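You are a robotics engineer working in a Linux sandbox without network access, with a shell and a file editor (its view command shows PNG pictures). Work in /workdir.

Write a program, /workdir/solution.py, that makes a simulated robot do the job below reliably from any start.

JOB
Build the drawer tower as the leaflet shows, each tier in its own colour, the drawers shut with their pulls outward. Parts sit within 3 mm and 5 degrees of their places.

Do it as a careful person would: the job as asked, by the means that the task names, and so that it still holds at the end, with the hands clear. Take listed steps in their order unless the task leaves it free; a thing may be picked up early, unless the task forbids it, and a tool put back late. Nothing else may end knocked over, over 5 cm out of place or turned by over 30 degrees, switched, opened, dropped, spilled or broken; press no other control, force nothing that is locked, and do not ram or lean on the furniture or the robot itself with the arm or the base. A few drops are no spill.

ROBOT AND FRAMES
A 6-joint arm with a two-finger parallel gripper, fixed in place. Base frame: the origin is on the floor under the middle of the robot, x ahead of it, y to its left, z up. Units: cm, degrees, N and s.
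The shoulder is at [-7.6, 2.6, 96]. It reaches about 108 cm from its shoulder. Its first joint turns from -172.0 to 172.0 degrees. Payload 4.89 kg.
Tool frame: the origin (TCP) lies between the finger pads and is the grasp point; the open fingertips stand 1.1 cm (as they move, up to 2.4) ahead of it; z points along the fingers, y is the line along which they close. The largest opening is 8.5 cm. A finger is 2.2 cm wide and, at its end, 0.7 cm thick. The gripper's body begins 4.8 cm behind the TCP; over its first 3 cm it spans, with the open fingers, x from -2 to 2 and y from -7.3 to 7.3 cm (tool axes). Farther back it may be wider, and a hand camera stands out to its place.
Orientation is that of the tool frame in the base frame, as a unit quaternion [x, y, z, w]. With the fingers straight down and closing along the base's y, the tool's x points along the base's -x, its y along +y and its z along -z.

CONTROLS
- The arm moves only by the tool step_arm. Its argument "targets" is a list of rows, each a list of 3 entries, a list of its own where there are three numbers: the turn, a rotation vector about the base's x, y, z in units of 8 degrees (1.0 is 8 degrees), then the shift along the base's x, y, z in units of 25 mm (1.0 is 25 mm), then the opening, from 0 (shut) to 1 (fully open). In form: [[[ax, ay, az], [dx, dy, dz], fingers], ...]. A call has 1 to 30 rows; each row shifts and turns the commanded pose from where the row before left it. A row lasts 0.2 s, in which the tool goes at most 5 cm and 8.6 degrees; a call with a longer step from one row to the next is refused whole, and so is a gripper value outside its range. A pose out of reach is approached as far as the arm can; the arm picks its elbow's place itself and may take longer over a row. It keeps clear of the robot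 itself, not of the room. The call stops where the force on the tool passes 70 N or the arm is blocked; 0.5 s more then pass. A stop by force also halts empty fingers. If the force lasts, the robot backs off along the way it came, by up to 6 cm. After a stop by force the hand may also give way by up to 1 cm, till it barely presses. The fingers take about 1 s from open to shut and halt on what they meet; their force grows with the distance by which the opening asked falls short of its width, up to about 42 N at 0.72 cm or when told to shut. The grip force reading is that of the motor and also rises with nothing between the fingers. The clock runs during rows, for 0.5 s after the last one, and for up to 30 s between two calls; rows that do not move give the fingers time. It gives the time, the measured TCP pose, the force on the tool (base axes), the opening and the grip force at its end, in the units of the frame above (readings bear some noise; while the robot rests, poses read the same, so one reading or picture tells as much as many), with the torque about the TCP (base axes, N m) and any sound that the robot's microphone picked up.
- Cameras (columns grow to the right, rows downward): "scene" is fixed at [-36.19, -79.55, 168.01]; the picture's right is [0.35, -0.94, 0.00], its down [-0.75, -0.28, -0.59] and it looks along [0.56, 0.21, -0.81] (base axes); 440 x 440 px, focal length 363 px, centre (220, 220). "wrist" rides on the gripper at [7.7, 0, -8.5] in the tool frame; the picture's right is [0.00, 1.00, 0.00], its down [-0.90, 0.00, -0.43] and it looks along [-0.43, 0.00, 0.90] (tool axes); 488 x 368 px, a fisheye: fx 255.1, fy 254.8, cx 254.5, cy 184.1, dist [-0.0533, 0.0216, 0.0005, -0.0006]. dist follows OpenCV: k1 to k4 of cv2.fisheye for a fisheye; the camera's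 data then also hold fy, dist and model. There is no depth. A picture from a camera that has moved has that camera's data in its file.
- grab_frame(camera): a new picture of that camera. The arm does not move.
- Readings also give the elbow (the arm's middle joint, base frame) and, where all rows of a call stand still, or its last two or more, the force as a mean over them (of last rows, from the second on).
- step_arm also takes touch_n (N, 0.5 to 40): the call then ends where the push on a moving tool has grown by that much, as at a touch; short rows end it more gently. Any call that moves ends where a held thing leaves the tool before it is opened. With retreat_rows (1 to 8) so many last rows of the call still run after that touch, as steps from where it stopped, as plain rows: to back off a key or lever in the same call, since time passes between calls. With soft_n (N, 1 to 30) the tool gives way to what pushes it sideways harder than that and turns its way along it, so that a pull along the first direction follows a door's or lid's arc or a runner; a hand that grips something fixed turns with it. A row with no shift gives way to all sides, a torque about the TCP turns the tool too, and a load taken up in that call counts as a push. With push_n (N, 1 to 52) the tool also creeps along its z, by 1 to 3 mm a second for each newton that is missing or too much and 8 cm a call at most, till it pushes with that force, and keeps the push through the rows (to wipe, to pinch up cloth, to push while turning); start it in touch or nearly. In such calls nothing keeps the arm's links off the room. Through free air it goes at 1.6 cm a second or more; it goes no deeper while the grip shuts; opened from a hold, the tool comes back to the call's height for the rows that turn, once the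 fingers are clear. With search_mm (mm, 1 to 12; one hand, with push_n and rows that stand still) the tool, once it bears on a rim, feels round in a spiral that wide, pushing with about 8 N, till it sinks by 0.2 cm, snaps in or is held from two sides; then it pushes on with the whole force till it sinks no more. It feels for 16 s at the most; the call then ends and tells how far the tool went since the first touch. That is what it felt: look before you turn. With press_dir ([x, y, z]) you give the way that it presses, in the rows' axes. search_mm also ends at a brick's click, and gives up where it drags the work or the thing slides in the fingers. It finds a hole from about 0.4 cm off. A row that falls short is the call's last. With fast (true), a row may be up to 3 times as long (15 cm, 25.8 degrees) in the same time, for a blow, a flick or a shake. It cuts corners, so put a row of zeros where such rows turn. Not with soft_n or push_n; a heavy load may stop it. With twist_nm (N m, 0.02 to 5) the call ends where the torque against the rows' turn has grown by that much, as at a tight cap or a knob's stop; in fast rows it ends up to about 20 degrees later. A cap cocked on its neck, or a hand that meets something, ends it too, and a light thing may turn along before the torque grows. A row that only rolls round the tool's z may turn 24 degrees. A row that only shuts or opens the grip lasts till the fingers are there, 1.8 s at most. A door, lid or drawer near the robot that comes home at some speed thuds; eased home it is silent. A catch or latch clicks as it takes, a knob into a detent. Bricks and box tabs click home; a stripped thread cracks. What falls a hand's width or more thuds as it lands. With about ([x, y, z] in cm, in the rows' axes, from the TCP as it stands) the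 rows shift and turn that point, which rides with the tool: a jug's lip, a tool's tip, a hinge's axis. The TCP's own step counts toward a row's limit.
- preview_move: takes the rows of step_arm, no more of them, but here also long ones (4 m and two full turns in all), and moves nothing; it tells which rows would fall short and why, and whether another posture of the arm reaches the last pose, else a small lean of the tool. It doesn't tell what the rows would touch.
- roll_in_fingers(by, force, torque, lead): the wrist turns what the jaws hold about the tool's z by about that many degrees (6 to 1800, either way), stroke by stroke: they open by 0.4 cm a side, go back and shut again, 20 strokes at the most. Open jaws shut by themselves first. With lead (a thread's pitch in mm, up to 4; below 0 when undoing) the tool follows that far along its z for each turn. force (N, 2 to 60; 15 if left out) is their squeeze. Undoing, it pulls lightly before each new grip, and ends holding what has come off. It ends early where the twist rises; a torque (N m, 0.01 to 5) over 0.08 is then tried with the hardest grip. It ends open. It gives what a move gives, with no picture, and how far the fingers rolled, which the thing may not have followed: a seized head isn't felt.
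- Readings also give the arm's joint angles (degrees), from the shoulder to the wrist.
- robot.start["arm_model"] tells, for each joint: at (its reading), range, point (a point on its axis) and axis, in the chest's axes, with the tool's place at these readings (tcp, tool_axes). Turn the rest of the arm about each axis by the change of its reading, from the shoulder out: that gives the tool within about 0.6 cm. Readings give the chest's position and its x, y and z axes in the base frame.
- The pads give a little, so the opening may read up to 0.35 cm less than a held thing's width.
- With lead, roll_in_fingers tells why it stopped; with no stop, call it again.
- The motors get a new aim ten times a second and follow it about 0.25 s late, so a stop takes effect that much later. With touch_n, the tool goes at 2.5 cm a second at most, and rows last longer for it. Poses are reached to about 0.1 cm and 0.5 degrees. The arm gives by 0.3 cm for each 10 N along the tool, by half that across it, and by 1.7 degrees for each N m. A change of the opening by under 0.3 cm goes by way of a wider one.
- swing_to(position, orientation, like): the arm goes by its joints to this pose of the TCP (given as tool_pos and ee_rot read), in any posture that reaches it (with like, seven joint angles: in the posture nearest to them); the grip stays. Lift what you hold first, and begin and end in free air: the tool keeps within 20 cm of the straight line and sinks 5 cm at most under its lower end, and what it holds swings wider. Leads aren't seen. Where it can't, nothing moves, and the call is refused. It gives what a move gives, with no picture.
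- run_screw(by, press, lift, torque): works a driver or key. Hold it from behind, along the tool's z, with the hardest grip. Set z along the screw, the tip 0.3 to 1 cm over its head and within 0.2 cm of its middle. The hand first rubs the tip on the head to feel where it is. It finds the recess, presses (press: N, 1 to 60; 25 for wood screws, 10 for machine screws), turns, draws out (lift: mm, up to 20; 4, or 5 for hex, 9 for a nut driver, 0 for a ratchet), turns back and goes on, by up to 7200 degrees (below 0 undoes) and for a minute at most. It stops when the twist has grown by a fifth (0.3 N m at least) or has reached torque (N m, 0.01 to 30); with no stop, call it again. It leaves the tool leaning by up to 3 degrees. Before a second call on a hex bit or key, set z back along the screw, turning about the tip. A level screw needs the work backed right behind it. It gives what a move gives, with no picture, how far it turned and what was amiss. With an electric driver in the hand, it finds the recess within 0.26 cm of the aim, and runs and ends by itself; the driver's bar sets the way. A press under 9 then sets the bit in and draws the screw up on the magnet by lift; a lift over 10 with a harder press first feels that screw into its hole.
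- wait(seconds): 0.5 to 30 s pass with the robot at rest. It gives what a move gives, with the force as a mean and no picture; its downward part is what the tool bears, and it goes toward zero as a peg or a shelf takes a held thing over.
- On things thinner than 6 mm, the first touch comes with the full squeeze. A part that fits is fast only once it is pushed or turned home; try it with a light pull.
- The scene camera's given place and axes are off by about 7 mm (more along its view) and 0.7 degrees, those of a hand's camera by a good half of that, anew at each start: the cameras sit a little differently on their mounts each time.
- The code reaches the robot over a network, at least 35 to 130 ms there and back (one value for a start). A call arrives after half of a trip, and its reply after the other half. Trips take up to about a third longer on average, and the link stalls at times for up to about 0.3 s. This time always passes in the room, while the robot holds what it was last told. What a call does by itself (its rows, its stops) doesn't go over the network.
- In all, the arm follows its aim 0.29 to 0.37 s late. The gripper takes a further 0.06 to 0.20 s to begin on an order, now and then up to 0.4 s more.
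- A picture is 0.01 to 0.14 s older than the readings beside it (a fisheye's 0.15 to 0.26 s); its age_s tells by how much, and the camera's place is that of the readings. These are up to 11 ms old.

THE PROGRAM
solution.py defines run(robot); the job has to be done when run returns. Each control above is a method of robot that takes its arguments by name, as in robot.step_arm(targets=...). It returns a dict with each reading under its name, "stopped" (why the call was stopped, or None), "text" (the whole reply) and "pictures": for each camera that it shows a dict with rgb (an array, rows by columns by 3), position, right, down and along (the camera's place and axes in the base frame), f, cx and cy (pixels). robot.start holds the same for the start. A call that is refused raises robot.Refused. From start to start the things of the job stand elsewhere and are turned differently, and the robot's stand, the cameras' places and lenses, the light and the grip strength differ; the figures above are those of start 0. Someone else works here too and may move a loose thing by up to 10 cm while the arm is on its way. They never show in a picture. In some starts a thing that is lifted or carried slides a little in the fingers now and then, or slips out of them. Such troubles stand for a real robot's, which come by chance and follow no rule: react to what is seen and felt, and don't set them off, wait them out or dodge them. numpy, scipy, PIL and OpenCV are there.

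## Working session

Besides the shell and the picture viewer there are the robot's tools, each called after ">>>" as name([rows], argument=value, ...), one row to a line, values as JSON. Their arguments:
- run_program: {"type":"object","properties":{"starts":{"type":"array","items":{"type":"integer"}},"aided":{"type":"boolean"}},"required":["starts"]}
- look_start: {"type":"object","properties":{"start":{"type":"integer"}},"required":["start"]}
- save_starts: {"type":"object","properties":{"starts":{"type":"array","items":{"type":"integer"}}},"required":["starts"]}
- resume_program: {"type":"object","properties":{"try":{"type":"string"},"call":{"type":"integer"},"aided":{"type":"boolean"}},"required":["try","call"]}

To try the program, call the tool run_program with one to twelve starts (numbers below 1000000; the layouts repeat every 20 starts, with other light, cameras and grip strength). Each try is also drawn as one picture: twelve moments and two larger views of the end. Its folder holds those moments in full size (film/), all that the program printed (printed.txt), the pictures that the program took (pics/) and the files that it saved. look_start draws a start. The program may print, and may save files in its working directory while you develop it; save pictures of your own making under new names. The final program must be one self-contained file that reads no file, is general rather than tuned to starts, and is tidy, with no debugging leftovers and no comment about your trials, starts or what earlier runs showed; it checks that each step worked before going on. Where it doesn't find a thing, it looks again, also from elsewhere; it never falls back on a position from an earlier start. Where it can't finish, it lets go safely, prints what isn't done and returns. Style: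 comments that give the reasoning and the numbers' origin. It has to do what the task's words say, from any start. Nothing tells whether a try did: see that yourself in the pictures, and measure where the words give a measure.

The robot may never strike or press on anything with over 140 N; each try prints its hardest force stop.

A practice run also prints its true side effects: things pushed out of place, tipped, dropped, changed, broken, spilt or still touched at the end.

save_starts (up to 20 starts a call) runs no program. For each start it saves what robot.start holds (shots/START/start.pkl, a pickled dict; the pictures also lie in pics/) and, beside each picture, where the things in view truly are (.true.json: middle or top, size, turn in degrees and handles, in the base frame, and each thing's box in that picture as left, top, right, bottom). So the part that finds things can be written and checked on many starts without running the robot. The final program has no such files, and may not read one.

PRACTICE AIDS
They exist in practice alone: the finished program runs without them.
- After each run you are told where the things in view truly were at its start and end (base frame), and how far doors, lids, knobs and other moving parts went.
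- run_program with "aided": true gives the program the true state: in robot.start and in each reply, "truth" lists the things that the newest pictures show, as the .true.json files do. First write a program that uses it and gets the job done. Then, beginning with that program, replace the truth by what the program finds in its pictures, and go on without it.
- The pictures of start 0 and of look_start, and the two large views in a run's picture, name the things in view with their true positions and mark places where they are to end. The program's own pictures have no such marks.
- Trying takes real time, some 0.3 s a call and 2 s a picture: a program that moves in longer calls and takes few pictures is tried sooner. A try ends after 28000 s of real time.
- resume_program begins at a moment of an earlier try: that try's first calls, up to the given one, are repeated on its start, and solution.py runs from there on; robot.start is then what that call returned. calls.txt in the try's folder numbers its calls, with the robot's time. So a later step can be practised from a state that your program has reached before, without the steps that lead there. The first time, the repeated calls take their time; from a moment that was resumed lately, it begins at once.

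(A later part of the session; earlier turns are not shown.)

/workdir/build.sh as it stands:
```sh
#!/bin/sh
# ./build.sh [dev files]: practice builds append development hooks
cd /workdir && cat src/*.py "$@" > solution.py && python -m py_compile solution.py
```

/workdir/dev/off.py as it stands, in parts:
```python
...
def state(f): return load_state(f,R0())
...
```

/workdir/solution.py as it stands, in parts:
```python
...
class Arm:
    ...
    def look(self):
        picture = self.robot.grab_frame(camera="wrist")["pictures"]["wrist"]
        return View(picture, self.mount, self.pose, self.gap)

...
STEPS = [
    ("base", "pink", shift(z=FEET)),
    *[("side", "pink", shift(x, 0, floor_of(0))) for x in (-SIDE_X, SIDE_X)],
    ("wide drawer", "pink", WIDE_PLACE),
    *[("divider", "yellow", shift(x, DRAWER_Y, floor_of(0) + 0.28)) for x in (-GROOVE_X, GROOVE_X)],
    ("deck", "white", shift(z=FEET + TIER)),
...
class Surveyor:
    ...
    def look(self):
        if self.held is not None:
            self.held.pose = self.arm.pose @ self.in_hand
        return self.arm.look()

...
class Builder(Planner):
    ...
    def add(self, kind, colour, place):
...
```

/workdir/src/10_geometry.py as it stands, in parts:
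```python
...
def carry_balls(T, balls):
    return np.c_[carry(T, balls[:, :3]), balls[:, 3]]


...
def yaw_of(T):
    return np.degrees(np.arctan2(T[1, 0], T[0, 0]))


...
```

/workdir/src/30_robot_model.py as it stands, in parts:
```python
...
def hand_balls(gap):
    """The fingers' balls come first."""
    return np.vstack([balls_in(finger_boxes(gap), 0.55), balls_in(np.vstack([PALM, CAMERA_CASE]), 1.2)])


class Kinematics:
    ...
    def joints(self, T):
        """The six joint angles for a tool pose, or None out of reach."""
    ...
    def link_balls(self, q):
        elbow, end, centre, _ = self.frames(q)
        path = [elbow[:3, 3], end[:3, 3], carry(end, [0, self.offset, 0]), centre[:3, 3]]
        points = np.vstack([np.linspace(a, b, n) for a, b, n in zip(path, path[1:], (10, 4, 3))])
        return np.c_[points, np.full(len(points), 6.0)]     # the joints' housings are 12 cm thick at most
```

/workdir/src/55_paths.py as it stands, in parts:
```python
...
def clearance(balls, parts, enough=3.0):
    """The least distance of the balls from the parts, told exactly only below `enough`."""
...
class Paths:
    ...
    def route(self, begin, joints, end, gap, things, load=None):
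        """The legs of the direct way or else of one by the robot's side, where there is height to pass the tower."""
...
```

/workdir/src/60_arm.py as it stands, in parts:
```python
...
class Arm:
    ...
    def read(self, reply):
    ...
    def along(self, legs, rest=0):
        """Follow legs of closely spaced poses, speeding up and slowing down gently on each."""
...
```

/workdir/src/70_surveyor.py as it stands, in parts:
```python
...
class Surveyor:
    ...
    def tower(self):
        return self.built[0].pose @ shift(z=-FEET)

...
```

View /workdir/v/a.png

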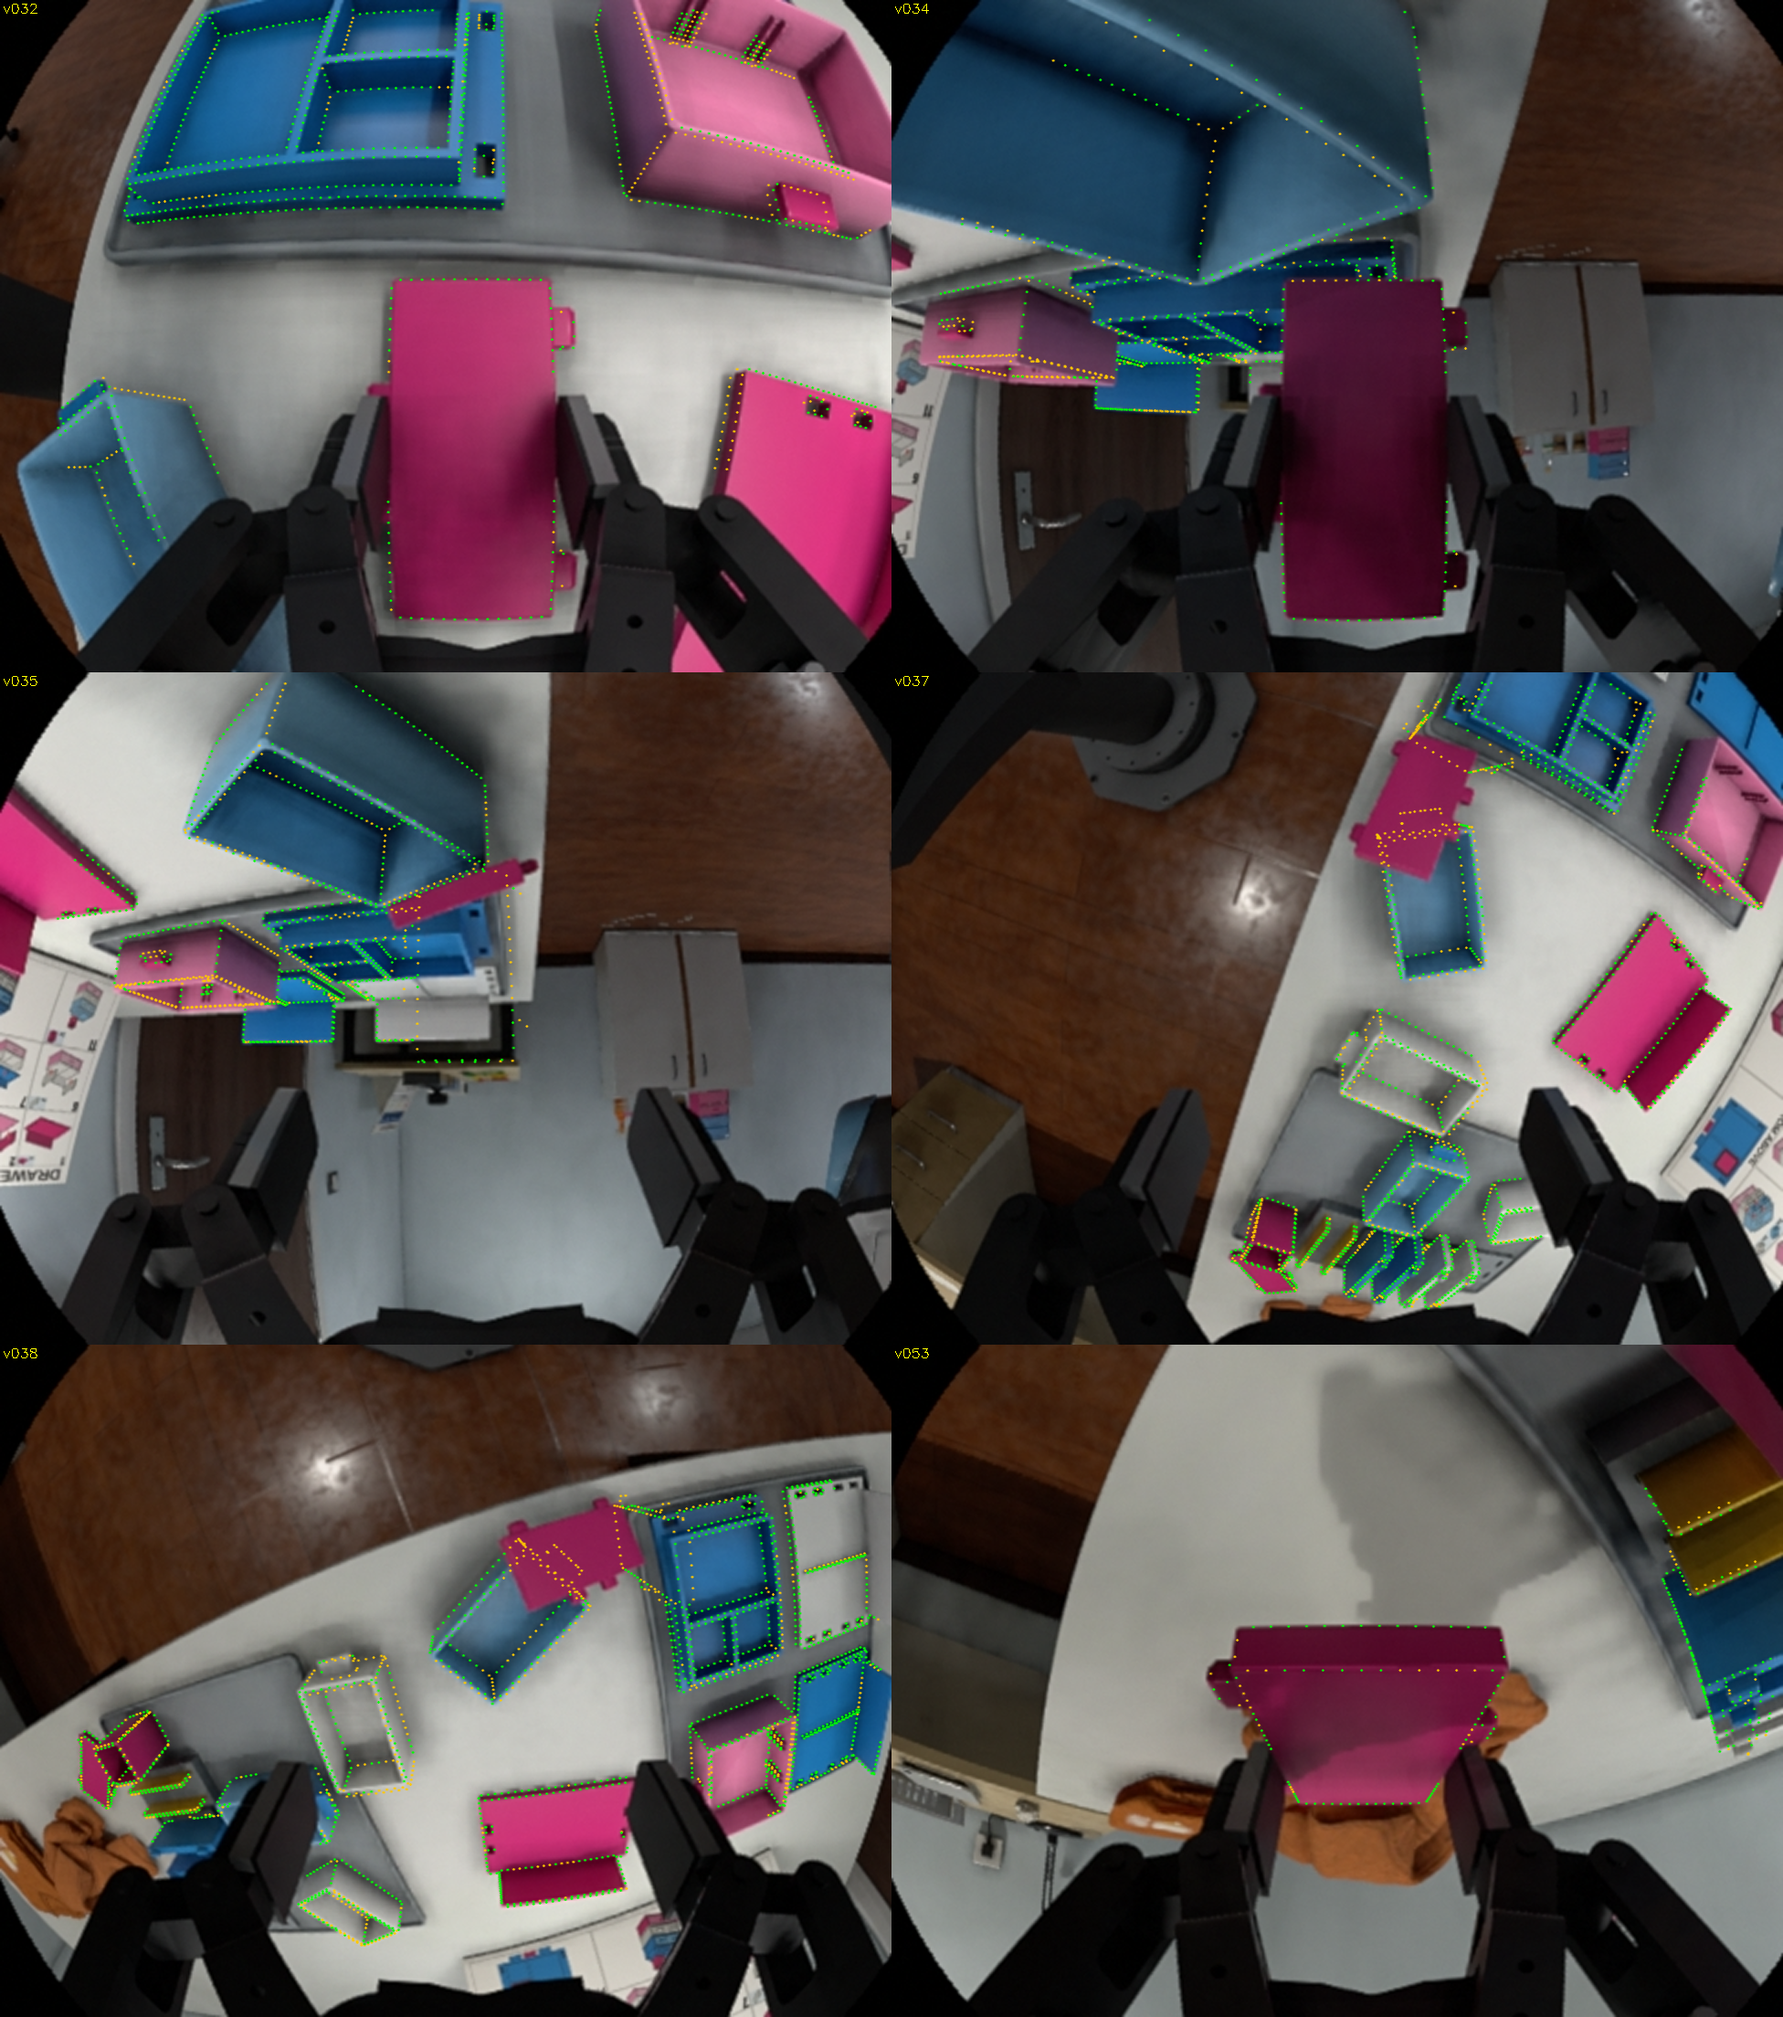

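```bash
cd /workdir; cat dev/ov.py | head -30; python dev/ov.py 060:1152 78 79 81 82 -s 1.3; cat src/55_paths.py
```

```text
# python dev/ov.py RUN ids... [-s scale] [-c cols] [-n no overlay]
exec(open('/workdir/dev/lib.py').read())
a=sys.argv[1:]; r=a.pop(0).split(':'); d=glob.glob('/workdir/runs/%s_start%s'%(r[0],r[1] if r[1:] else '*'))[0]; sc=2; cols=2; plain=False; crop=None; ids=[]
while a:
    k=a.pop(0)
    if k=='-s': sc=float(a.pop(0))
    elif k=='-c': cols=int(a.pop(0))
    elif k=='-n': plain=True
    elif k=='-k': crop=[int(x) for x in a.pop(0).split(',')]
    else: ids.append(int(k))
ims=[]
for i in ids:
    f='%s/v%03d.pk'%(d,i); v=loadv(f); ps=[Part(*p) for p in pickle.load(open(f,'rb'))[4] if p[0]!='leaflet']
    im=overlay(v,[] if plain else ps,sc)
    if crop: im=im[int(crop[1]*sc):int(crop[3]*sc),int(crop[0]*sc):int(crop[2]*sc)]
    ims.append(im)
grid(ims,cols)
# ---------------------------------------------------------------------------
# Keeping clear.
# ---------------------------------------------------------------------------

def clearance(balls, parts, enough=3.0):
    """The least distance of the balls from the parts, told exactly only below `enough`."""
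    least = enough
    low, high = (balls[:, :3] - balls[:, 3:]).min(0), (balls[:, :3] + balls[:, 3:]).max(0)
    for part in parts:
        corners = carry(part.pose, part.shape.corners)
        if max((corners.min(0) - high).max(), (low - corners.max(0)).max()) > least:
            continue
        local = carry(inverse(part.pose), balls[:, :3])
        near = box_distance(local, part.shape.outline) - balls[:, 3] < least
        if near.any():
            least = min(least, (box_distance(local[near], part.shape.boxes) - balls[near, 3]).min())
    return least


class Paths:
    """Plans the hand's ways among the things that are known to stand on the table."""

    SHELF = 133.0       # a wall shelf with a lamp hangs over the table's back, from 133.5 up ...
    SHELF_FROM = 70.0   # ... and from 71 cm off the robot's hub on
    CRUISE = TABLE + 7.5    # clear of any loose part, wherever it may have been put

    def __init__(self, kinematics):
        self.kinematics = kinematics

    def room(self, tool, gap, things, load=None, joints=None, enough=3.0):
        """How far the arm, the hand and its load (balls in the tool frame) stay from everything."""
        joints = self.kinematics.joints(tool) if joints is None else joints
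        if joints is None:
            return -np.inf
        links = self.kinematics.link_balls(joints)
        outward = np.linalg.norm(links[:, :2] - self.kinematics.hub[:2], axis=1)
        shelf = (np.maximum(self.SHELF_FROM - outward, self.SHELF - links[:, 2]) - links[:, 3]).min()
        hand = carry_balls(tool, hand_balls(round(gap, 1)))
        least = min(enough, shelf, (hand[:, 2] - hand[:, 3]).min() - TABLE, (links[:, 2] - links[:, 3]).min() - TABLE - 6)
        least = clearance(hand, things, clearance(links, things, least))
        return least if load is None else clearance(carry_balls(tool, load), things, least)

    def lowest(self, tool, gap, load):
        balls = carry_balls(tool, np.vstack([hand_balls(round(gap, 1)), np.zeros((0, 4)) if load is None else load]))
        return (balls[:, 2] - balls[:, 3]).min()

    def through(self, corners):
        """Straight legs from corner to corner, with a pose every 1.5 cm."""
        return [[blend(a, b, share) for share in np.linspace(0, 1, int(length(between(a, b)[:3]) / 1.5) + 2)[1:]]
                for a, b in zip(corners, corners[1:]) if length(between(a, b)) > 0.01]

    def legs(self, begin, joints, end, gap, things, load=None):
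        """Up, across by the joints, and down: the lowest such way that is clear. None if there is none.

        Far out the arm is stretched, under the shelf or beside the leaflet, so there it also draws back or aside.
        """
        def clear(poses, margin):
            return all(self.room(pose, gap, things, load, enough=margin) >= margin for pose in poses)

        def exits(pose, known=None):
            margin = min(0.5, self.room(pose, gap, things, load, known) - 0.1)
            inward = turn(z=self.kinematics.polar(pose[:3, 3])[1] + 180)
            for rise, back, aside in [*itertools.product((0, 2, 4, 7, 10, 14, 19, -9), (0, 8, 18), [0]),
                                      *itertools.product((4, 7, 10), [4], (-5, 5))]:
                top = shift(*carry(inward, [back, aside, rise])) @ pose
                q = known if known is not None and rise + back == 0 else self.kinematics.joints(top)
                if q is not None and self.lowest(top, gap, load) >= self.CRUISE and self.room(top, gap, things, load, q, 1.0) >= 1.0:
                    lifted = shift(z=max(0, self.CRUISE - self.lowest(pose, gap, load))) @ pose
                    for corners in ([pose, lifted, top], [pose, top]) if back else ([pose, top],):
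                        if clear(sum(self.through(corners), []), margin):
                            yield abs(rise) + 1.5 * back + 3 * abs(aside), corners, q
                            break

        if self.room(end, gap, things, load) < 0.2:
            return None
        pairs = sorted(itertools.product(exits(begin, joints), list(exits(end))), key=lambda p: p[0][0] + p[1][0])
        for (_, up, first), (_, down, last) in pairs:
            # At arm's length, a degree of the first joints is about 1.5 cm; the last one moves little.
            count = int((np.abs(last - first) * [1, 1, 1, 0.4, 0.4, 0.25]).max() / 1.2) + 2
            shares = np.linspace(0, 1, count + 1)[1:]
            path = [first + (last - first) * share for share in shares]
            # The arm lags and sways in mid-way, so it gets more room there.
            margins = np.minimum(2.0, 0.9 + 0.4 * count * np.minimum(shares, 1 - shares))
            order = np.argsort(np.arange(count) % 5, kind="stable")
            if all(self.room(self.kinematics.tool(path[i]), gap, things, load, path[i], margins[i]) >= margins[i]
                   for i in order):
                return [*self.through(up), [self.kinematics.tool(q) for q in path], *self.through(down[::-1])]
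        return None

    def route(self, begin, joints, end, gap, things, load=None):
        """The legs of the direct way or else of one by the robot's side, where there is height to pass the tower."""
        legs = self.legs(begin, joints, end, gap, things, load)
        if legs or self.room(end, gap, things, load) < 0.2:
            return legs

        def inward(pose):
            bearing = self.kinematics.polar(pose[:3, 3])[1]
            return [shift(*self.kinematics.spot(radius, bearing + aside, height)) @ pointing(bearing)
                    for aside, radius, height in itertools.product((0, 10), (48, 56), (104, 97, 91))]

        first = next(filter(None, (self.legs(begin, joints, via, gap, things, load) for via in inward(begin))), None)
        via = next((via for via in inward(end) if self.legs(via, None, end, gap, things, load)), None)
        across = first and via is not None and self.legs(first[-1][-1], None, via, gap, things, load)
        return across and first + across + self.legs(via, None, end, gap, things, load) or None
```

View /workdir/v/a.png

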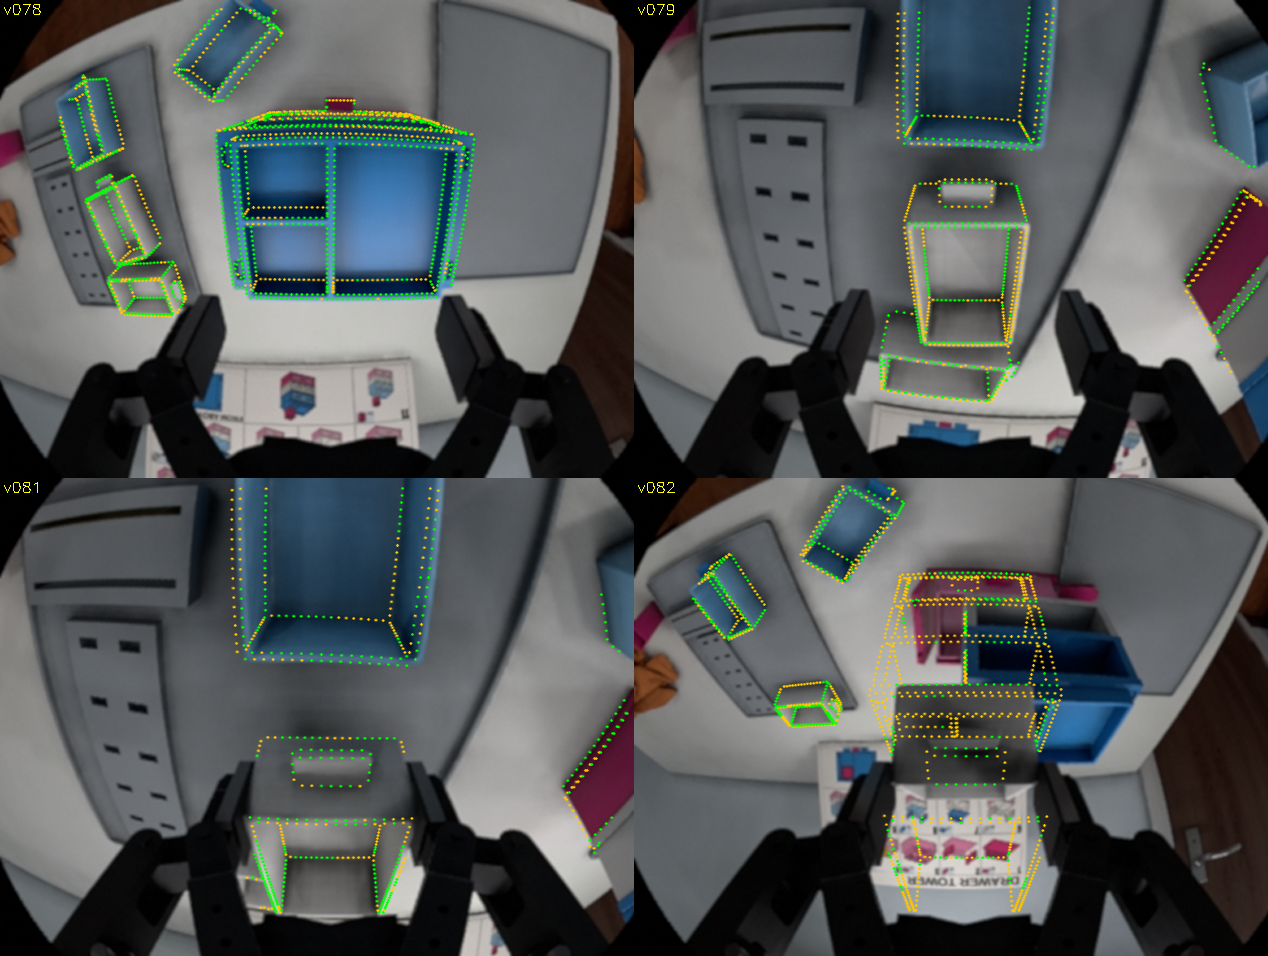

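```bash
cd /workdir; cat src/60_arm.py; cat dev/off.py; ls runs/060_start1152/film; ls runs/060_start1152 | grep -v "^v"
```

```text
# ---------------------------------------------------------------------------
# Moving the arm.
# ---------------------------------------------------------------------------

class Arm:
    """Keeps the commanded pose (the rows are relative to it) and the last readings."""

    def __init__(self, robot):
        self.robot, self.kinematics, self.mount = robot, Kinematics(robot.start), np.eye(4)
        self.opening, self.offset = min(WIDEST, robot.start["finger_gap"]), np.zeros(3)
        self.holding = 0.0      # the width of what the fingers hold
        self.read(robot.start)
        self.aim = self.pose

    def read(self, reply):
        self.reply, self.gap = reply, reply["finger_gap"]
        self.stopped = reply["stopped"] or ("is out of reach" if "out of reach" in reply["text"] else None)
        self.pose = shift(*(reply["tool_pos"] + self.offset))
        self.pose[:3, :3] = Rotation.from_quat(reply["ee_rot"]).as_matrix()
        self.joints = np.delete(reply["joint angles"], 2)
        self.force = np.array(reply.get("mean force") or reply["force"])
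        if self.stopped:
            self.aim = self.pose
        log("  SOUND", reply["sound"]) if reply.get("sound") else None
        if self.holding and (self.gap < self.holding / 2 or "left the tool" in (self.stopped or "")):
            self.holding = 0.0
            log("  LOST", self.pose[:3, 3], self.gap, self.stopped)
            raise Trouble("a part slipped out of the fingers")

    def follow(self, poses, rest=0, **options):
        """One row to each pose, then `rest` rows standing still. False if the touch asked for ended them."""
        poses = [*poses, *[poses[-1] if poses else self.aim] * rest]
        for first in range(0, len(poses), 30):
            rows = []
            for pose in poses[first:first + 30]:
                step, self.aim = between(self.aim, pose), pose
                rows.append([list(step[3:] / 8), list(step[:3] / 2.5), self.opening / WIDEST])
            self.read(self.robot.step_arm(targets=rows, **options))
            if self.stopped and "as much as was asked" not in self.stopped:
                raise Trouble(f"the arm {self.stopped}")
            if self.stopped:
                return False
        return True

    def line(self, goal, stride=3.0, rest=0, **options):
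        """Straight to the goal, `stride` cm a row at most."""
        step = between(self.aim, goal)
        count = max(1, int(np.ceil(max(length(step[:3]) / stride, length(step[3:]) / 7))))
        return self.follow([blend(self.aim, goal, (i + 1) / count) for i in range(count)], rest, **options)

    def along(self, legs, rest=0):
        """Follow legs of closely spaced poses, speeding up and slowing down gently on each."""
        rows = [self.aim]
        for leg in legs:
            path = [rows[-1], *leg]
            steps = np.array([between(a, b) for a, b in zip(path, path[1:])])
            cost = np.maximum(np.linalg.norm(steps[:, :3], axis=1) / 4.2, np.linalg.norm(steps[:, 3:], axis=1) / 7.5)
            marks = np.r_[0, np.cumsum(cost + 1e-9)]
            pace = np.r_[0.3, 0.7, np.ones(max(0, int(np.ceil(marks[-1] - 2)))), 0.7, 0.3]
            index = np.interp(np.cumsum(pace) / pace.sum() * marks[-1], marks, range(len(path)))
            low = np.minimum(index.astype(int), len(path) - 2)
            rows += [blend(path[i], path[i + 1], at - i) for i, at in zip(low, index)]
        return self.follow(rows[1:], rest)

    def settle(self, goal, within=0.05, upright=0.25):
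        """The joints stick and slip by about 1 mm, so correct by the readings until the tool is there."""
        for _ in range(6):
            error = between(self.pose, goal)
            if length(error[:2]) < within and abs(error[2]) < upright and length(error[3:]) < 0.3:
                return
            self.line(nudged(self.aim, 0.8 * error), rest=1)

    def set_fingers(self, gap):
        self.opening, self.holding = float(np.clip(gap, 0, WIDEST)), 0.0
        self.follow([], 1)

    def look(self):
        picture = self.robot.grab_frame(camera="wrist")["pictures"]["wrist"]
        return View(picture, self.mount, self.pose, self.gap)

    def agree_with_camera(self, views):
        """The tool's readings are some 0.4 mm off the camera's; views with different headings tell how."""
        slopes = np.vstack([np.c_[view.tool[:2, :3], np.eye(2)] for view in views])
        gaps = np.concatenate([view.given[:2, 3] - view.tool[:2, 3] for view in views])
        self.offset[:2] = np.linalg.lstsq(slopes, gaps, rcond=None)[0][3:].clip(-0.15, 0.15)

    def overview(self):
        return View(self.robot.grab_frame(camera="scene")["pictures"]["scene"], np.eye(4))

    def unfold(self, bearing):
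        """From wherever the arm starts, bring it into the posture of Kinematics, high over the table's near edge."""
        goal = self.kinematics.joints(shift(*self.kinematics.spot(50, bearing, 106)) @ pointing(bearing))
        if self.joints[1] < -45:
            self.swing_over()
        self.along([[self.kinematics.tool(q) for q in np.linspace(self.joints, goal, 40)[1:]]], rest=1)

    def swing_over(self):
        """Bent over backward, the arm lies beside the robot's mast, which stands at (-8.5, -18).

        With the first joint at 10 degrees the mast is 15 cm off the arm's free side. There the upper arm
        rises with the hand hanging down. Short swings keep to that way.
        """
        corners = [self.joints, (10, *self.joints[1:5], 0), (10, -30, 80, 50, 90, 0), (10, 0, 95, 95, 90, 0)]
        for begin, end in zip(corners, corners[1:]):
            for q in np.linspace(begin, end, int(np.abs(np.subtract(end, begin))[:3].max() / 45) + 2)[1:]:
                pose = self.kinematics.tool(q)
                self.read(self.robot.swing_to(position=list(pose[:3, 3]), like=list(np.insert(q, 2, 0)),
                                              orientation=list(Rotation.from_matrix(pose[:3, :3]).as_quat())))
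                self.aim = self.pose
                log("swing", q, self.joints, self.stopped, self.reply["time"])
                if np.abs(self.joints - q).max() > 20:
                    raise Trouble("the arm did not swing over")
# offline access to saved states
exec(open('/workdir/dev/lib.py').read())
exec(open('/workdir/dev/hook.py').read().replace('Builder.look=_l',''))
def log(*a): print(*a)
class R0:
    start=None; Refused=Exception
def state(f): return load_state(f,R0())
def topmap(b,cell=.25,z=TABLE):
    k=b.kinematics; mid=k.polar(b.leaflet.middle)[1]
    ch=Chart(b.survey,k.spot(70,mid,0),55,cell)
    size=ch.xy.shape[:2]; pts=np.c_[ch.xy.reshape(-1,2),np.full(np.prod(size),z)]
    tot=np.zeros(size+(3,)); W=np.zeros(size)
    for v,free in zip(ch.views,ch.free):
        uv,ins=v.project(pts); uv=uv.reshape(*size,2).astype(np.float32); seen=ins.reshape(size)*cv2.remap(free,uv,None,cv2.INTER_NEAREST)
        r=pts-v.camera[:3,3]; w=seen*(30*r[:,2]/(r**2).sum(1)).reshape(size)**8
        tot+=w[...,None]*v.colours(uv); W+=w
    im=(tot/(W[...,None]+1e-12)*255).clip(0,255).astype(np.uint8)[...,::-1].copy()
    def px(p): return tuple(np.round((np.asarray(p)[:2]-ch.xy[0,0])/cell).astype(int)[::-1].tolist())
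    return im,px,ch
def outline(im,px,p,col):
    c=carry(p.pose,p.shape.corners); cv2.polylines(im,[cv2.convexHull(np.array([px(q) for q in c]))],True,col,1)
00_0s.png
01_18s.png
02_92s.png
03_118s.png
04_148s.png
05_185s.png
06_257s.png
07_320s.png
08_400s.png
09_495s.png
10_682s.png
11_785s.png
calls.txt
film
film.png
log.txt
pics
printed.txt
s00.st
s01.st
s02.st
s03.st
s04.st
s05.st
s06.st
s07.st
s08.st
s09.st
s10.st
s11.st
s12.st
s13.st
solution.py
t130.st
t131.st
t132.st
t133.st
t134.st
t135.st
t136.st
```

```bash
cd /workdir; cat src/30_robot_model.py
```

```text
# ---------------------------------------------------------------------------
# The robot's own shape and joints.
# ---------------------------------------------------------------------------

WIDEST = 8.5


def tip_ahead(gap):
    """How far the fingertips stand ahead of the TCP: they swing on 5.68 cm links (1.1 open, 2.4 shut)."""
    return np.sqrt(5.68 ** 2 - (gap / 2 - 0.55) ** 2) - 3.21


def finger_boxes(gap):
    """Pads, fingers and their links in the tool frame."""
    half, tip = gap / 2, tip_ahead(gap)
    boxes = [(-1.1, 1.1, half, half + 0.75, tip - 3.75, tip),
             (-0.8, 0.8, half + 0.7, half + 1.25, tip - 3.75, tip - 1.5)]
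    swing = np.radians(46 * (1 - gap / WIDEST) - 7)
    crank = 3.06 + 3.17 * np.cos(swing), -8.35 + 3.17 * np.sin(swing)
    inner, outer = (half + 0.77, tip - 4.45), (half + 2.57, tip - 5.1)
    for begin, end, width in (((1.32, -7.75), inner, 1.95), (inner, outer, 1.35), (outer, crank, 1.1)):
        boxes += [(-width, width, y - 0.55, y + 0.55, z - 0.55, z + 0.55) for y, z in np.linspace(begin, end, 6)]
    return as_corners(mirrored(boxes, 1))


def as_corners(boxes):
    return np.array(boxes, float).reshape(-1, 3, 2).transpose(0, 2, 1)


PALM = as_corners([(-2, 2, -4.2, 4.2, -9, -4.8), (-3.2, 3.2, -4.2, 4.2, -10, -7.8), (-3.9, 3.9, -4.2, 4.2, -19, -10)])
CAMERA_CASE = as_corners([(3.9, 10.8, -2.6, 2.6, -14, -7.0)])


@functools.cache
def hand_balls(gap):
    """The fingers' balls come first."""
    return np.vstack([balls_in(finger_boxes(gap), 0.55), balls_in(np.vstack([PALM, CAMERA_CASE]), 1.2)])


class Kinematics:
    """The arm with its elbow up and its wrist ahead, the posture that reaches farthest."""

    def __init__(self, start):
        model = start["arm_model"]
        point, axis = np.array(model["point"]), np.array(model["axis"])
        self.hub = point[0] + start["chest position"]

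        def across(a, b):
            return length(np.cross(point[b] - point[a], axis[a]))
        self.upper, self.fore, self.wrist = across(1, 3), across(3, 4), across(6, 5)
        self.offset = (point[5] - point[0]) @ axis[1]
        self.hand = (model["tcp"] - point[5]) @ axis[6]
        # Keep off the joints' ends, the stretched elbow and the wrist's straight positions.
        self.limits = np.delete(np.array(model["range"]), 2, 0) + [4, -4]
        self.limits[2, 0], self.limits[4], self.limits[5] = 10, (25, 155), self.limits[5] + [-3, 3]
        self.limits[0, 0] = -108    # preview_move shows the arm meeting the robot's body from -109 on

    def polar(self, point):
        d = np.asarray(point)[:2] - self.hub[:2]
        return length(d), np.degrees(np.arctan2(d[1], d[0]))

    def spot(self, radius, bearing, height):
        return np.r_[self.hub[:2] + radius * turn(z=bearing)[:2, 0], height]

    def joints(self, T):
        """The six joint angles for a tool pose, or None out of reach."""
        z = T[:3, 2]
        centre = T[:3, 3] - self.hand * z - self.hub
        radius = length(centre[:2])
        if radius < 28:     # the hand would come near the robot's own column
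            return None
        q1 = np.arctan2(centre[1], centre[0]) - np.arcsin(self.offset / radius)
        ahead, side = np.array([np.cos(q1), np.sin(q1), 0]), np.array([-np.sin(q1), np.cos(q1), 0])
        link = np.cross(z, side)
        link /= max(length(link), 1e-9)
        end = centre - self.wrist * link
        r, h = end @ ahead, end[2]
        bend = (r * r + h * h - self.upper ** 2 - self.fore ** 2) / (2 * self.upper * self.fore)
        if abs(bend) > 1:
            return None
        q3 = np.arccos(bend)
        q2 = np.arctan2(r, h) - np.arctan2(self.fore * np.sin(q3), self.upper + self.fore * bend)
        q4 = q2 + q3 - np.arctan2(-link[2], link @ ahead)
        q5 = np.arccos(np.clip(z @ side, -1, 1))
        q6 = np.arctan2(link @ T[:3, 1], -link @ T[:3, 0])
        q = np.degrees([q1, q2, q3, q4, q5, q6])
        return q if (q >= self.limits[:, 0]).all() and (q <= self.limits[:, 1]).all() else None

    def frames(self, q):
        """Elbow, forearm's end, wrist's middle and tool, as poses."""
        elbow = shift(*self.hub) @ turn(z=q[0]) @ turn(y=q[1]) @ shift(z=self.upper) @ turn(y=q[2])
        end = elbow @ shift(z=self.fore) @ turn(y=-q[3])
        centre = end @ shift(self.wrist, self.offset) @ turn(x=90 - q[4]) @ turn(y=180)
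        return elbow, end, centre, centre @ turn(z=q[5]) @ shift(z=self.hand)

    def tool(self, q):
        return self.frames(q)[3]

    def link_balls(self, q):
        elbow, end, centre, _ = self.frames(q)
        path = [elbow[:3, 3], end[:3, 3], carry(end, [0, self.offset, 0]), centre[:3, 3]]
        points = np.vstack([np.linspace(a, b, n) for a, b, n in zip(path, path[1:], (10, 4, 3))])
        return np.c_[points, np.full(len(points), 6.0)]     # the joints' housings are 12 cm thick at most
```

```bash
cd /workdir; cat > /tmp/a.py <<'EOF'
exec(open('/workdir/dev/off.py').read())
d='runs/060_start1152/'
b=state(d+'s13.st'); b2=state(d+'t130.st')
v81=pickle.load(open(d+'v081.pk','rb')); v82=pickle.load(open(d+'v082.pk','rb'))
begin,end=v81[1],v82[1]
k=b.kinematics
print('begin',begin[:3,3],k.joints(begin)); print('end',end[:3,3],k.joints(end)); print('tower',b.tower[:3,3],yaw_of(b.tower))
things=[b2.leaflet,*b2.loose,*b.built]
load=b2.load()
legs=b.paths.route(begin,k.joints(begin),end,5.79,things,load)
class A(Arm):
    def __init__(s,aim): s.aim=aim
    def follow(s,poses,rest=0): s.rows=poses
a=A(begin); a.along(legs)
print([len(l) for l in legs])
for p in a.rows:
    q=k.joints(p)
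    print(p[:3,3].round(1),q.round(0),'links %.1f hand %.1f load %.1f'%(clearance(k.link_balls(q),b.built,9),clearance(carry_balls(p,hand_balls(5.8)),b.built,9),clearance(carry_balls(p,load),b.built,9)))
EOF
python /tmp/a.py; cat runs/060_start1152/printed.txt | head -3; grep SOUND runs/060_start1152/log.txt
```

```text
begin [ 26.91 -68.33  81.79] [-86.5   38.63  90.17 134.65  82.17 -51.3 ]
end [ 38.25 -39.67 103.38] [-71.33  -9.24 127.19 146.32  79.4  -18.54]
tower [ 46.21 -49.06  74.98] -140.06077868464993
[3, 39]
[ 26.9 -68.3  82.4] [-87.  38.  90. 134.  82. -51.] links 9.0 hand 9.0 load 9.0
[ 26.9 -68.3  83.8] [-87.  37.  90. 132.  82. -51.] links 9.0 hand 9.0 load 9.0
[ 26.9 -68.3  85.2] [-87.  36.  89. 131.  82. -51.] links 9.0 hand 9.0 load 9.0
[ 26.9 -68.3  85.8] [-87.  35.  89. 130.  82. -51.] links 9.0 hand 9.0 load 9.0
[ 27.5 -67.7  86.6] [-86.  34.  90. 130.  82. -50.] links 9.0 hand 9.0 load 9.0
[ 28.7 -66.   88.6] [-85.  31.  93. 132.  82. -48.] links 9.0 hand 9.0 load 9.0
[ 30.5 -63.5  91.2] [-83.  26.  97. 133.  82. -44.] links 9.0 hand 8.4 load 9.0
[ 32.1 -60.7  93.6] [-82.  21. 101. 135.  81. -41.] links 9.0 hand 6.6 load 7.3
[ 33.5 -57.6  95.8] [-80.  17. 105. 137.  81. -37.] links 9.0 hand 4.9 load 4.7
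[ 34.8 -54.4  97.9] [-78.  12. 109. 139.  81. -34.] links 9.0 hand 3.5 load 3.5
[ 36.  -50.9  99.6] [-77.   7. 114. 141.  80. -30.] links 9.0 hand 3.7 load 2.8
[ 36.9 -47.3 101.2] [-75.   1. 118. 142.  80. -26.] links 9.0 hand 5.9 load 4.6
[ 37.7 -43.6 102.4] [-73.  -4. 123. 144.  80. -23.] links 9.0 hand 8.0 load 6.6
[ 38.1 -40.8 103.1] [-72.  -8. 126. 146.  80. -20.] links 9.0 hand 9.0 load 8.0
[ 38.2 -39.7 103.4] [-71.  -9. 127. 146.  79. -19.] links 9.0 hand 9.0 load 8.5
Trouble: the white deck is not seen where it was built.
Trouble: the hand met something on its way.
Trouble: the hand met something on its way.
```

```bash
cd /workdir; grep -h MOVED runs/0[456]*/log.txt | cut -c1-80 | head -30; grep -l MOVED runs/0[456]*/log.txt; python dev/ov.py 060:1152 82 -s 3 -n -k 150,40,460,300 -c 1
```

```text
  edgewise 21 pink side 8 3.2 [0.1  0.75 0.65] MOVED [ 0.02 -0.54  0.  ]
  edgewise 22 pink side 8 3.9 [0.   0.75 0.41] MOVED [-0.   -0.15 -0.21]
  edgewise 23 pink side 8 4.2 [-0.03  0.7   0.41] MOVED [-0.01  0.01 -0.14]
  edgewise 24 pink side 8 3.9 [0.05 0.75 0.42] MOVED [-0.01  0.14 -0.08]
  edgewise 64 blue side 8 3.6 [0.12 0.65 0.84] MOVED [-0.05 -0.07  0.03]
  held 108 pink cup 0.63 0.55 0.63 MOVED [ 0.09 -0.01 -0.04 -0.1  -1.03  0.14]
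  edgewise 27 pink side 8 5.0 [-0.03  0.45  0.14] MOVED [-0.03 -0.08 -0.  ]
  edgewise 42 yellow divider 3 4.7 [0.07 0.4  0.  ] MOVED [-0.04 -0.12 -0.01]
  edgewise 56 white side 8 5.1 [ 0.    0.15 -0.3 ] MOVED [-0.07 -0.03 -0.04]
  held 97 white small drawer 0.8 0.3 0.83 MOVED [ 0.01 -0.   -0.48 -0.16 -0.43 -
  held 101 white small drawer 0.8 0.72 0.78 MOVED [-0.05 -0.    0.07 -0.11  1.25
  held 103 white small drawer 0.8 0.51 0.91 MOVED [ 0.09  0.04 -0.19  0.3   2.47
  held 120 pink cup 0.72 0.38 0.57 MOVED [ 0.03  0.02  0.21 -0.26 -0.72  0.33]
  edgewise 38 yellow divider 3 4.4 [ 0.07  0.2  -0.54] MOVED [0.   0.02 0.13]
  held 97 blue small drawer 0.71 0.66 0.74 MOVED [ 0.02 -0.03 -0.07 -0.19 -1.11 
  held 103 blue small drawer 0.74 0.66 0.75 MOVED [ 0.    0.01 -0.04 -0.49 -1.26
  edgewise 20 pink side 8 4.4 [ 0.05  0.5  -0.28] MOVED [-0.07 -0.25 -0.1 ]
  edgewise 21 pink side 8 4.4 [0.   0.95 0.  ] MOVED [-0.02  0.26 -0.24]
  edgewise 56 white side 8 3.8 [0.12 0.7  0.54] MOVED [-0.04 -0.16 -0.19]
  edgewise 66 blue side 8 3.8 [0.03 0.15 0.56] MOVED [-0.02 -0.06 -0.03]
  held 81 white small drawer 0.77 0.68 0.77 MOVED [ 0.03  0.   -0.07 -0.53 -0.23
  held 106 blue small drawer 0.74 0.68 0.82 MOVED [-0.07 -0.02 -0.07  0.4  -0.42
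  edgewise 25 pink side 8 4.4 [-0.03  0.6  -0.57] MOVED [-0.05 -0.18 -0.01]
  held 31 pink wide drawer 0.75 0.53 0.82 MOVED [-0.05 -0.   -0.38 -1.19  0.56 -
  edgewise 63 blue side 8 4.9 [ 0.03  0.6  -0.29] MOVED [-0.05 -0.5   0.21]
  held 104 pink cup 0.55 0.26 0.57 MOVED [ 0.07 -0.06  0.23  0.05  0.79  0.27]
  held 72 blue deck 0.9 0.42 0.94 MOVED [ 0.02  0.03 -0.73 -0.48 -0.75 -0.03]
  edgewise 77 blue side 8 4.3 [-0.07  0.15  0.  ] MOVED [ 0.03 -0.36 -0.05]
  held 105 white small drawer 0.78 0.37 0.85 MOVED [ 0.06 -0.   -0.07 -0.04  5.4
  held 112 blue small drawer 0.78 0.49 0.87 MOVED [-0.14  0.01 -0.38  0.16  3.08
runs/042_start1004/log.txt
runs/042_start1006/log.txt
runs/042_start1007/log.txt
runs/042_start1008/log.txt
runs/042_start1009/log.txt
runs/042_start1012/log.txt
runs/042_start1013/log.txt
runs/042_start1017/log.txt
runs/042_start1019/log.txt
runs/042_start1022/log.txt
runs/042_start1034/log.txt
runs/044_start1000/log.txt
runs/044_start1005/log.txt
runs/044_start1011/log.txt
runs/044_start1015/log.txt
runs/044_start1018/log.txt
runs/044_start1021/log.txt
runs/044_start1023/log.txt
runs/044_start1026/log.txt
runs/044_start1030/log.txt
runs/044_start1033/log.txt
runs/044_start1047/log.txt
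runs/046_start1100/log.txt
runs/046_start1101/log.txt
runs/046_start1103/log.txt
runs/046_start1104/log.txt
runs/046_start1106/log.txt
runs/046_start1108/log.txt
runs/046_start1109/log.txt
runs/046_start1110/log.txt
runs/046_start1111/log.txt
runs/047_start1102/log.txt
runs/047_start1109/log.txt
runs/047_start1113/log.txt
runs/047_start1114/log.txt
runs/047_start1116/log.txt
runs/047_start1117/log.txt
runs/047_start1118/log.txt
runs/047_start1119/log.txt
runs/047_start1120/log.txt
runs/047_start1121/log.txt
runs/048_start1112/log.txt
runs/051_start1116/log.txt
runs/052_start1119/log.txt
runs/053_start1116/log.txt
runs/053_start1121/log.txt
runs/054_start1113/log.txt
runs/054_start1115/log.txt
runs/054_start1118/log.txt
runs/054_start1120/log.txt
runs/054_start1122/log.txt
runs/054_start1124/log.txt
runs/054_start1125/log.txt
runs/054_start1126/log.txt
runs/054_start1127/log.txt
runs/054_start1128/log.txt
runs/055_start1130/log.txt
runs/055_start1131/log.txt
runs/055_start1132/log.txt
runs/055_start1133/log.txt
runs/055_start1135/log.txt
runs/055_start1136/log.txt
runs/055_start1137/log.txt
runs/055_start1138/log.txt
runs/055_start1139/log.txt
runs/055_start1143/log.txt
runs/055_start1144/log.txt
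runs/057_start1130/log.txt
runs/057_start1132/log.txt
runs/058_start1130/log.txt
runs/058_start1135/log.txt
runs/059_start1130/log.txt
runs/059_start1133/log.txt
runs/060_start1140/log.txt
runs/060_start1141/log.txt
runs/060_start1142/log.txt
runs/060_start1146/log.txt
runs/060_start1147/log.txt
runs/060_start1148/log.txt
runs/060_start1149/log.txt
runs/060_start1151/log.txt
runs/060_start1152/log.txt
runs/060_start1153/log.txt
```

View /workdir/v/a.png

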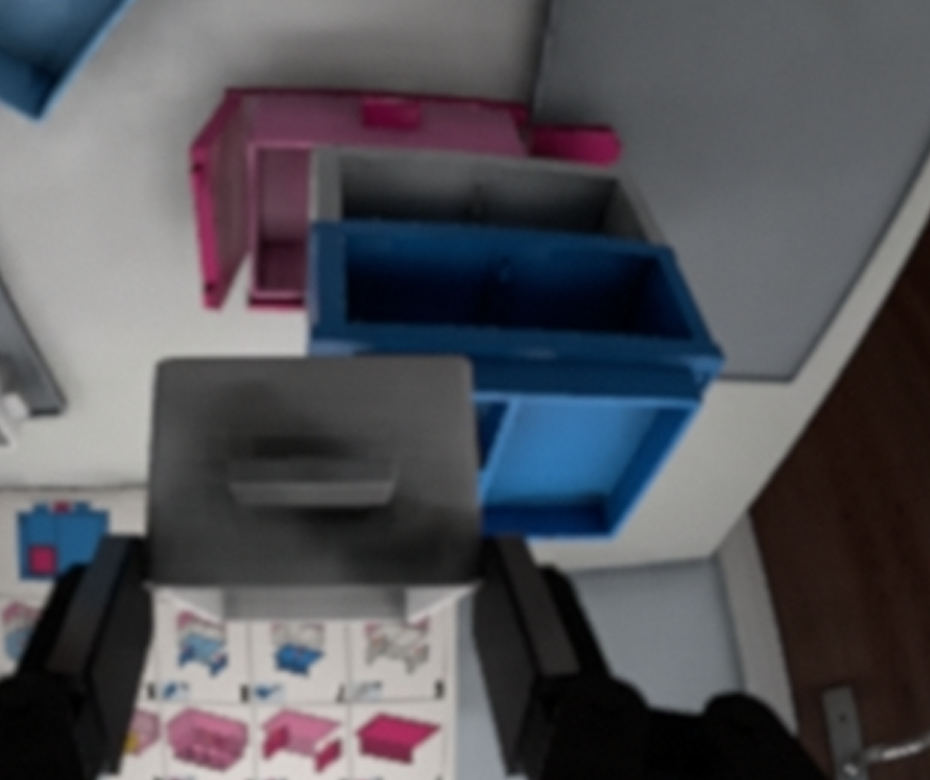

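```bash
cd /workdir; grep  "nudge.*MOVED" runs/0[3456]*/log.txt | cut -c6-100 | head -40; echo; grep -h SOUND runs/0[456]*/log.txt | sort | uniq -c | sort -rn | head; echo; grep LOST runs/0[3456]*/log.txt | cut -c6-120
```

```text
031_start38/log.txt:  nudge 36 [0.66 0.83] MOVED [-0.01 -0.14  0.49]
042_start1017/log.txt:  nudge 94 [0.83 0.92] MOVED [ 0.01  0.24 -0.04]
044_start1033/log.txt:  nudge 38 [0.65 0.73] MOVED [-0.16  0.   -0.17]
044_start1033/log.txt:  nudge 38 [0.58 0.79] MOVED [-0.19  0.   -0.15]
046_start1108/log.txt:  nudge 31 [0.74 0.89] MOVED [0.02 0.2  0.4 ]
046_start1109/log.txt:  nudge 134 [0.65 0.75] MOVED [ 0.19 -0.27  0.67]
046_start1109/log.txt:  nudge 141 [0.67 0.87] MOVED [-0.01  0.17 -0.04]
046_start1109/log.txt:  nudge 206 [0.47 0.6 ] MOVED [ 0.01  0.3  -1.02]
046_start1109/log.txt:  nudge 224 [0.45 0.59] MOVED [-0.19  0.15 -1.26]
047_start1102/log.txt:  nudge 45 [0.65 0.74] MOVED [ 0.13 -0.   -0.16]
047_start1102/log.txt:  nudge 127 [0.6  0.85] MOVED [0.   0.2  0.21]
047_start1102/log.txt:  nudge 128 [0.68 0.85] MOVED [-0.03 -0.27 -0.08]
047_start1114/log.txt:  nudge 109 [0.66 0.89] MOVED [0.   0.17 0.09]
047_start1120/log.txt:  nudge 113 [0.65 0.8 ] MOVED [0.07 0.27 2.41]
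047_start1120/log.txt:  nudge 128 [0.64 0.74] MOVED [ 0.15 -0.01  0.56]
047_start1120/log.txt:  nudge 135 [0.59 0.75] MOVED [ 0.22 -0.01  0.14]
047_start1120/log.txt:  nudge 143 [0.63 0.78] MOVED [0.15 0.   0.12]
054_start1113/log.txt:  nudge 30 [0.77 0.89] MOVED [0.   0.13 0.06]
054_start1118/log.txt:  nudge 127 [0.75 0.87] MOVED [-0.02 -0.2  -0.42]
054_start1124/log.txt:  nudge 30 [0.75 0.92] MOVED [-0.   0.2  0.1]
055_start1131/log.txt:  nudge 144 [0.73 0.96] MOVED [ 0.   -0.28  0.11]
055_start1138/log.txt:  nudge 54 [0.41 0.78] MOVED [-0.23  0.    0.12]
055_start1139/log.txt:  nudge 43 [0.82 0.91] MOVED [-0.    0.17  0.14]
057_start1130/log.txt:  nudge 70 [0.68 0.79] MOVED [-0.01 -0.28 -0.51]
058_start1135/log.txt:  nudge 49 [0.68 0.96] MOVED [-0.12  0.11 -1.42]
060_start1140/log.txt:  nudge 43 [0.73 0.87] MOVED [ 0.   -0.19 -0.22]
060_start1147/log.txt:  nudge 117 [0.66 0.94] MOVED [0.19 0.01 0.09]
060_start1148/log.txt:  nudge 61 [0.52 0.87] MOVED [0.09 0.12 1.75]
060_start1152/log.txt:  nudge 82 [0.2  0.28] MOVED [ 0.17 -0.85  1.94]


042_start1006/log.txt:  LOST [ 40.83 -54.6   89.61] 0.01 stopped in row 7: the held thing left the tool; the comman
046_start1101/log.txt:  LOST [ 69.04 -40.2   92.94] 0.0 stopped in row 8: the held thing left the tool; the command
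046_start1101/log.txt:  LOST [ 46.62 -38.08  81.89] 0.0 None
046_start1101/log.txt:  LOST [ 20.93 -79.18  82.48] 0.0 stopped in row 5: the held thing left the tool; the command
046_start1101/log.txt:  LOST [  9.82 -66.82  82.38] 0.01 stopped in row 5: the held thing left the tool; the comman
046_start1110/log.txt:  LOST [ 60.78 -40.45  82.45] 0.0 stopped in row 5: the held thing left the tool; the command
047_start1113/log.txt:  LOST [ 55.39 -51.55  88.15] 0.0 stopped in row 8: the held thing left the tool; the command
047_start1113/log.txt:  LOST [ 55.17 -57.42  89.92] 0.0 stopped in row 9: the held thing left the tool; the command
047_start1113/log.txt:  LOST [ 25.75 -50.12  89.97] 0.0 stopped in row 8: the held thing left the tool; the command
047_start1117/log.txt:  LOST [ 59.32 -30.11  87.21] 0.0 stopped in row 8: the held thing left the tool; the command
053_start1121/log.txt:  LOST [ 49.98 -53.27  86.8 ] 0.02 stopped in row 20: the held thing left the tool; the comma
054_start1127/log.txt:  LOST [ 10.59 -74.37  84.74] 0.0 stopped in row 7: the held thing left the tool; the command
055_start1131/log.txt:  LOST [ 27.48 -64.42  92.29] 0.0 stopped in row 10: the held thing left the tool; the comman
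055_start1132/log.txt:  LOST [ 51.3  -44.24  89.52] 0.0 stopped in row 18: the held thing left the tool; the comman
055_start1138/log.txt:  LOST [ 18.36 -66.64  81.81] 0.0 stopped in row 5: the held thing left the tool; the command
055_start1139/log.txt:  LOST [ 44.03 -58.54  89.68] 0.0 stopped in row 16: the held thing left the tool; the comman
055_start1139/log.txt:  LOST [ 44.22 -58.41  92.53] 0.0 stopped in row 12: the held thing left the tool; the comman
058_start1132/log.txt:  LOST [ 50.13 -63.03  89.73] 0.0 stopped in row 8: the held thing left the tool; the command
059_start1133/log.txt:  LOST [ -1.08 -81.32  84.09] 0.49 stopped in row 9: the held thing left the tool; the comman
060_start1140/log.txt:  LOST [ 24.07 -54.07  93.7 ] 0.0 stopped in row 9: the held thing left the tool; the command
060_start1145/log.txt:  LOST [ 41.89 -50.41  85.86] 0.0 stopped in row 9: the held thing left the tool; the command
060_start1148/log.txt:  LOST [ 48.48 -48.15  88.72] 0.01 stopped in row 10: the held thing left the tool; the comma
060_start1150/log.txt:  LOST [67.79 -5.35 89.37] 0.0 None
```

```bash
cd /workdir; cat res.sh; cat > dev/e60.py <<'EOF'
# practice only: repeat one step and stop at the first trouble
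def build(b):
    try:
        b.add(*STEPS[len(b.built)])
    except Trouble as t:
        print('trouble', t); b.arm.follow([], 5); b.look()
Builder.build = build
Builder.withdraw = lambda b: None
EOF
./res.sh 060_start1152 s13; cat dev/e60.py >> solution.py; tail -12 solution.py
```

```text
#!/bin/sh
# ./res.sh RUN_startN STATE(s05|t050) [dev file]: build for resuming; prints the call number
cd /workdir; d=runs/$1
sed "s#^RESUME=None#RESUME='/workdir/$d/$2.st'#" dev/hook.py > /tmp/r.py; ./build.sh /tmp/r.py $3
python - <<X
exec(open('/workdir/dev/off.py').read()); print('$d call',state('$d/$2.st').robot.n)
X
runs/060_start1152 call 410
                except Trouble as t: print('recover:',t); log('TROUBLE in recover',t)
            return b
        Builder=once; _run(b.robot)
    else: _run(Counted(robot))
# practice only: repeat one step and stop at the first trouble
def build(b):
    try:
        b.add(*STEPS[len(b.built)])
    except Trouble as t:
        print('trouble', t); b.arm.follow([], 5); b.look()
Builder.build = build
Builder.withdraw = lambda b: None
```

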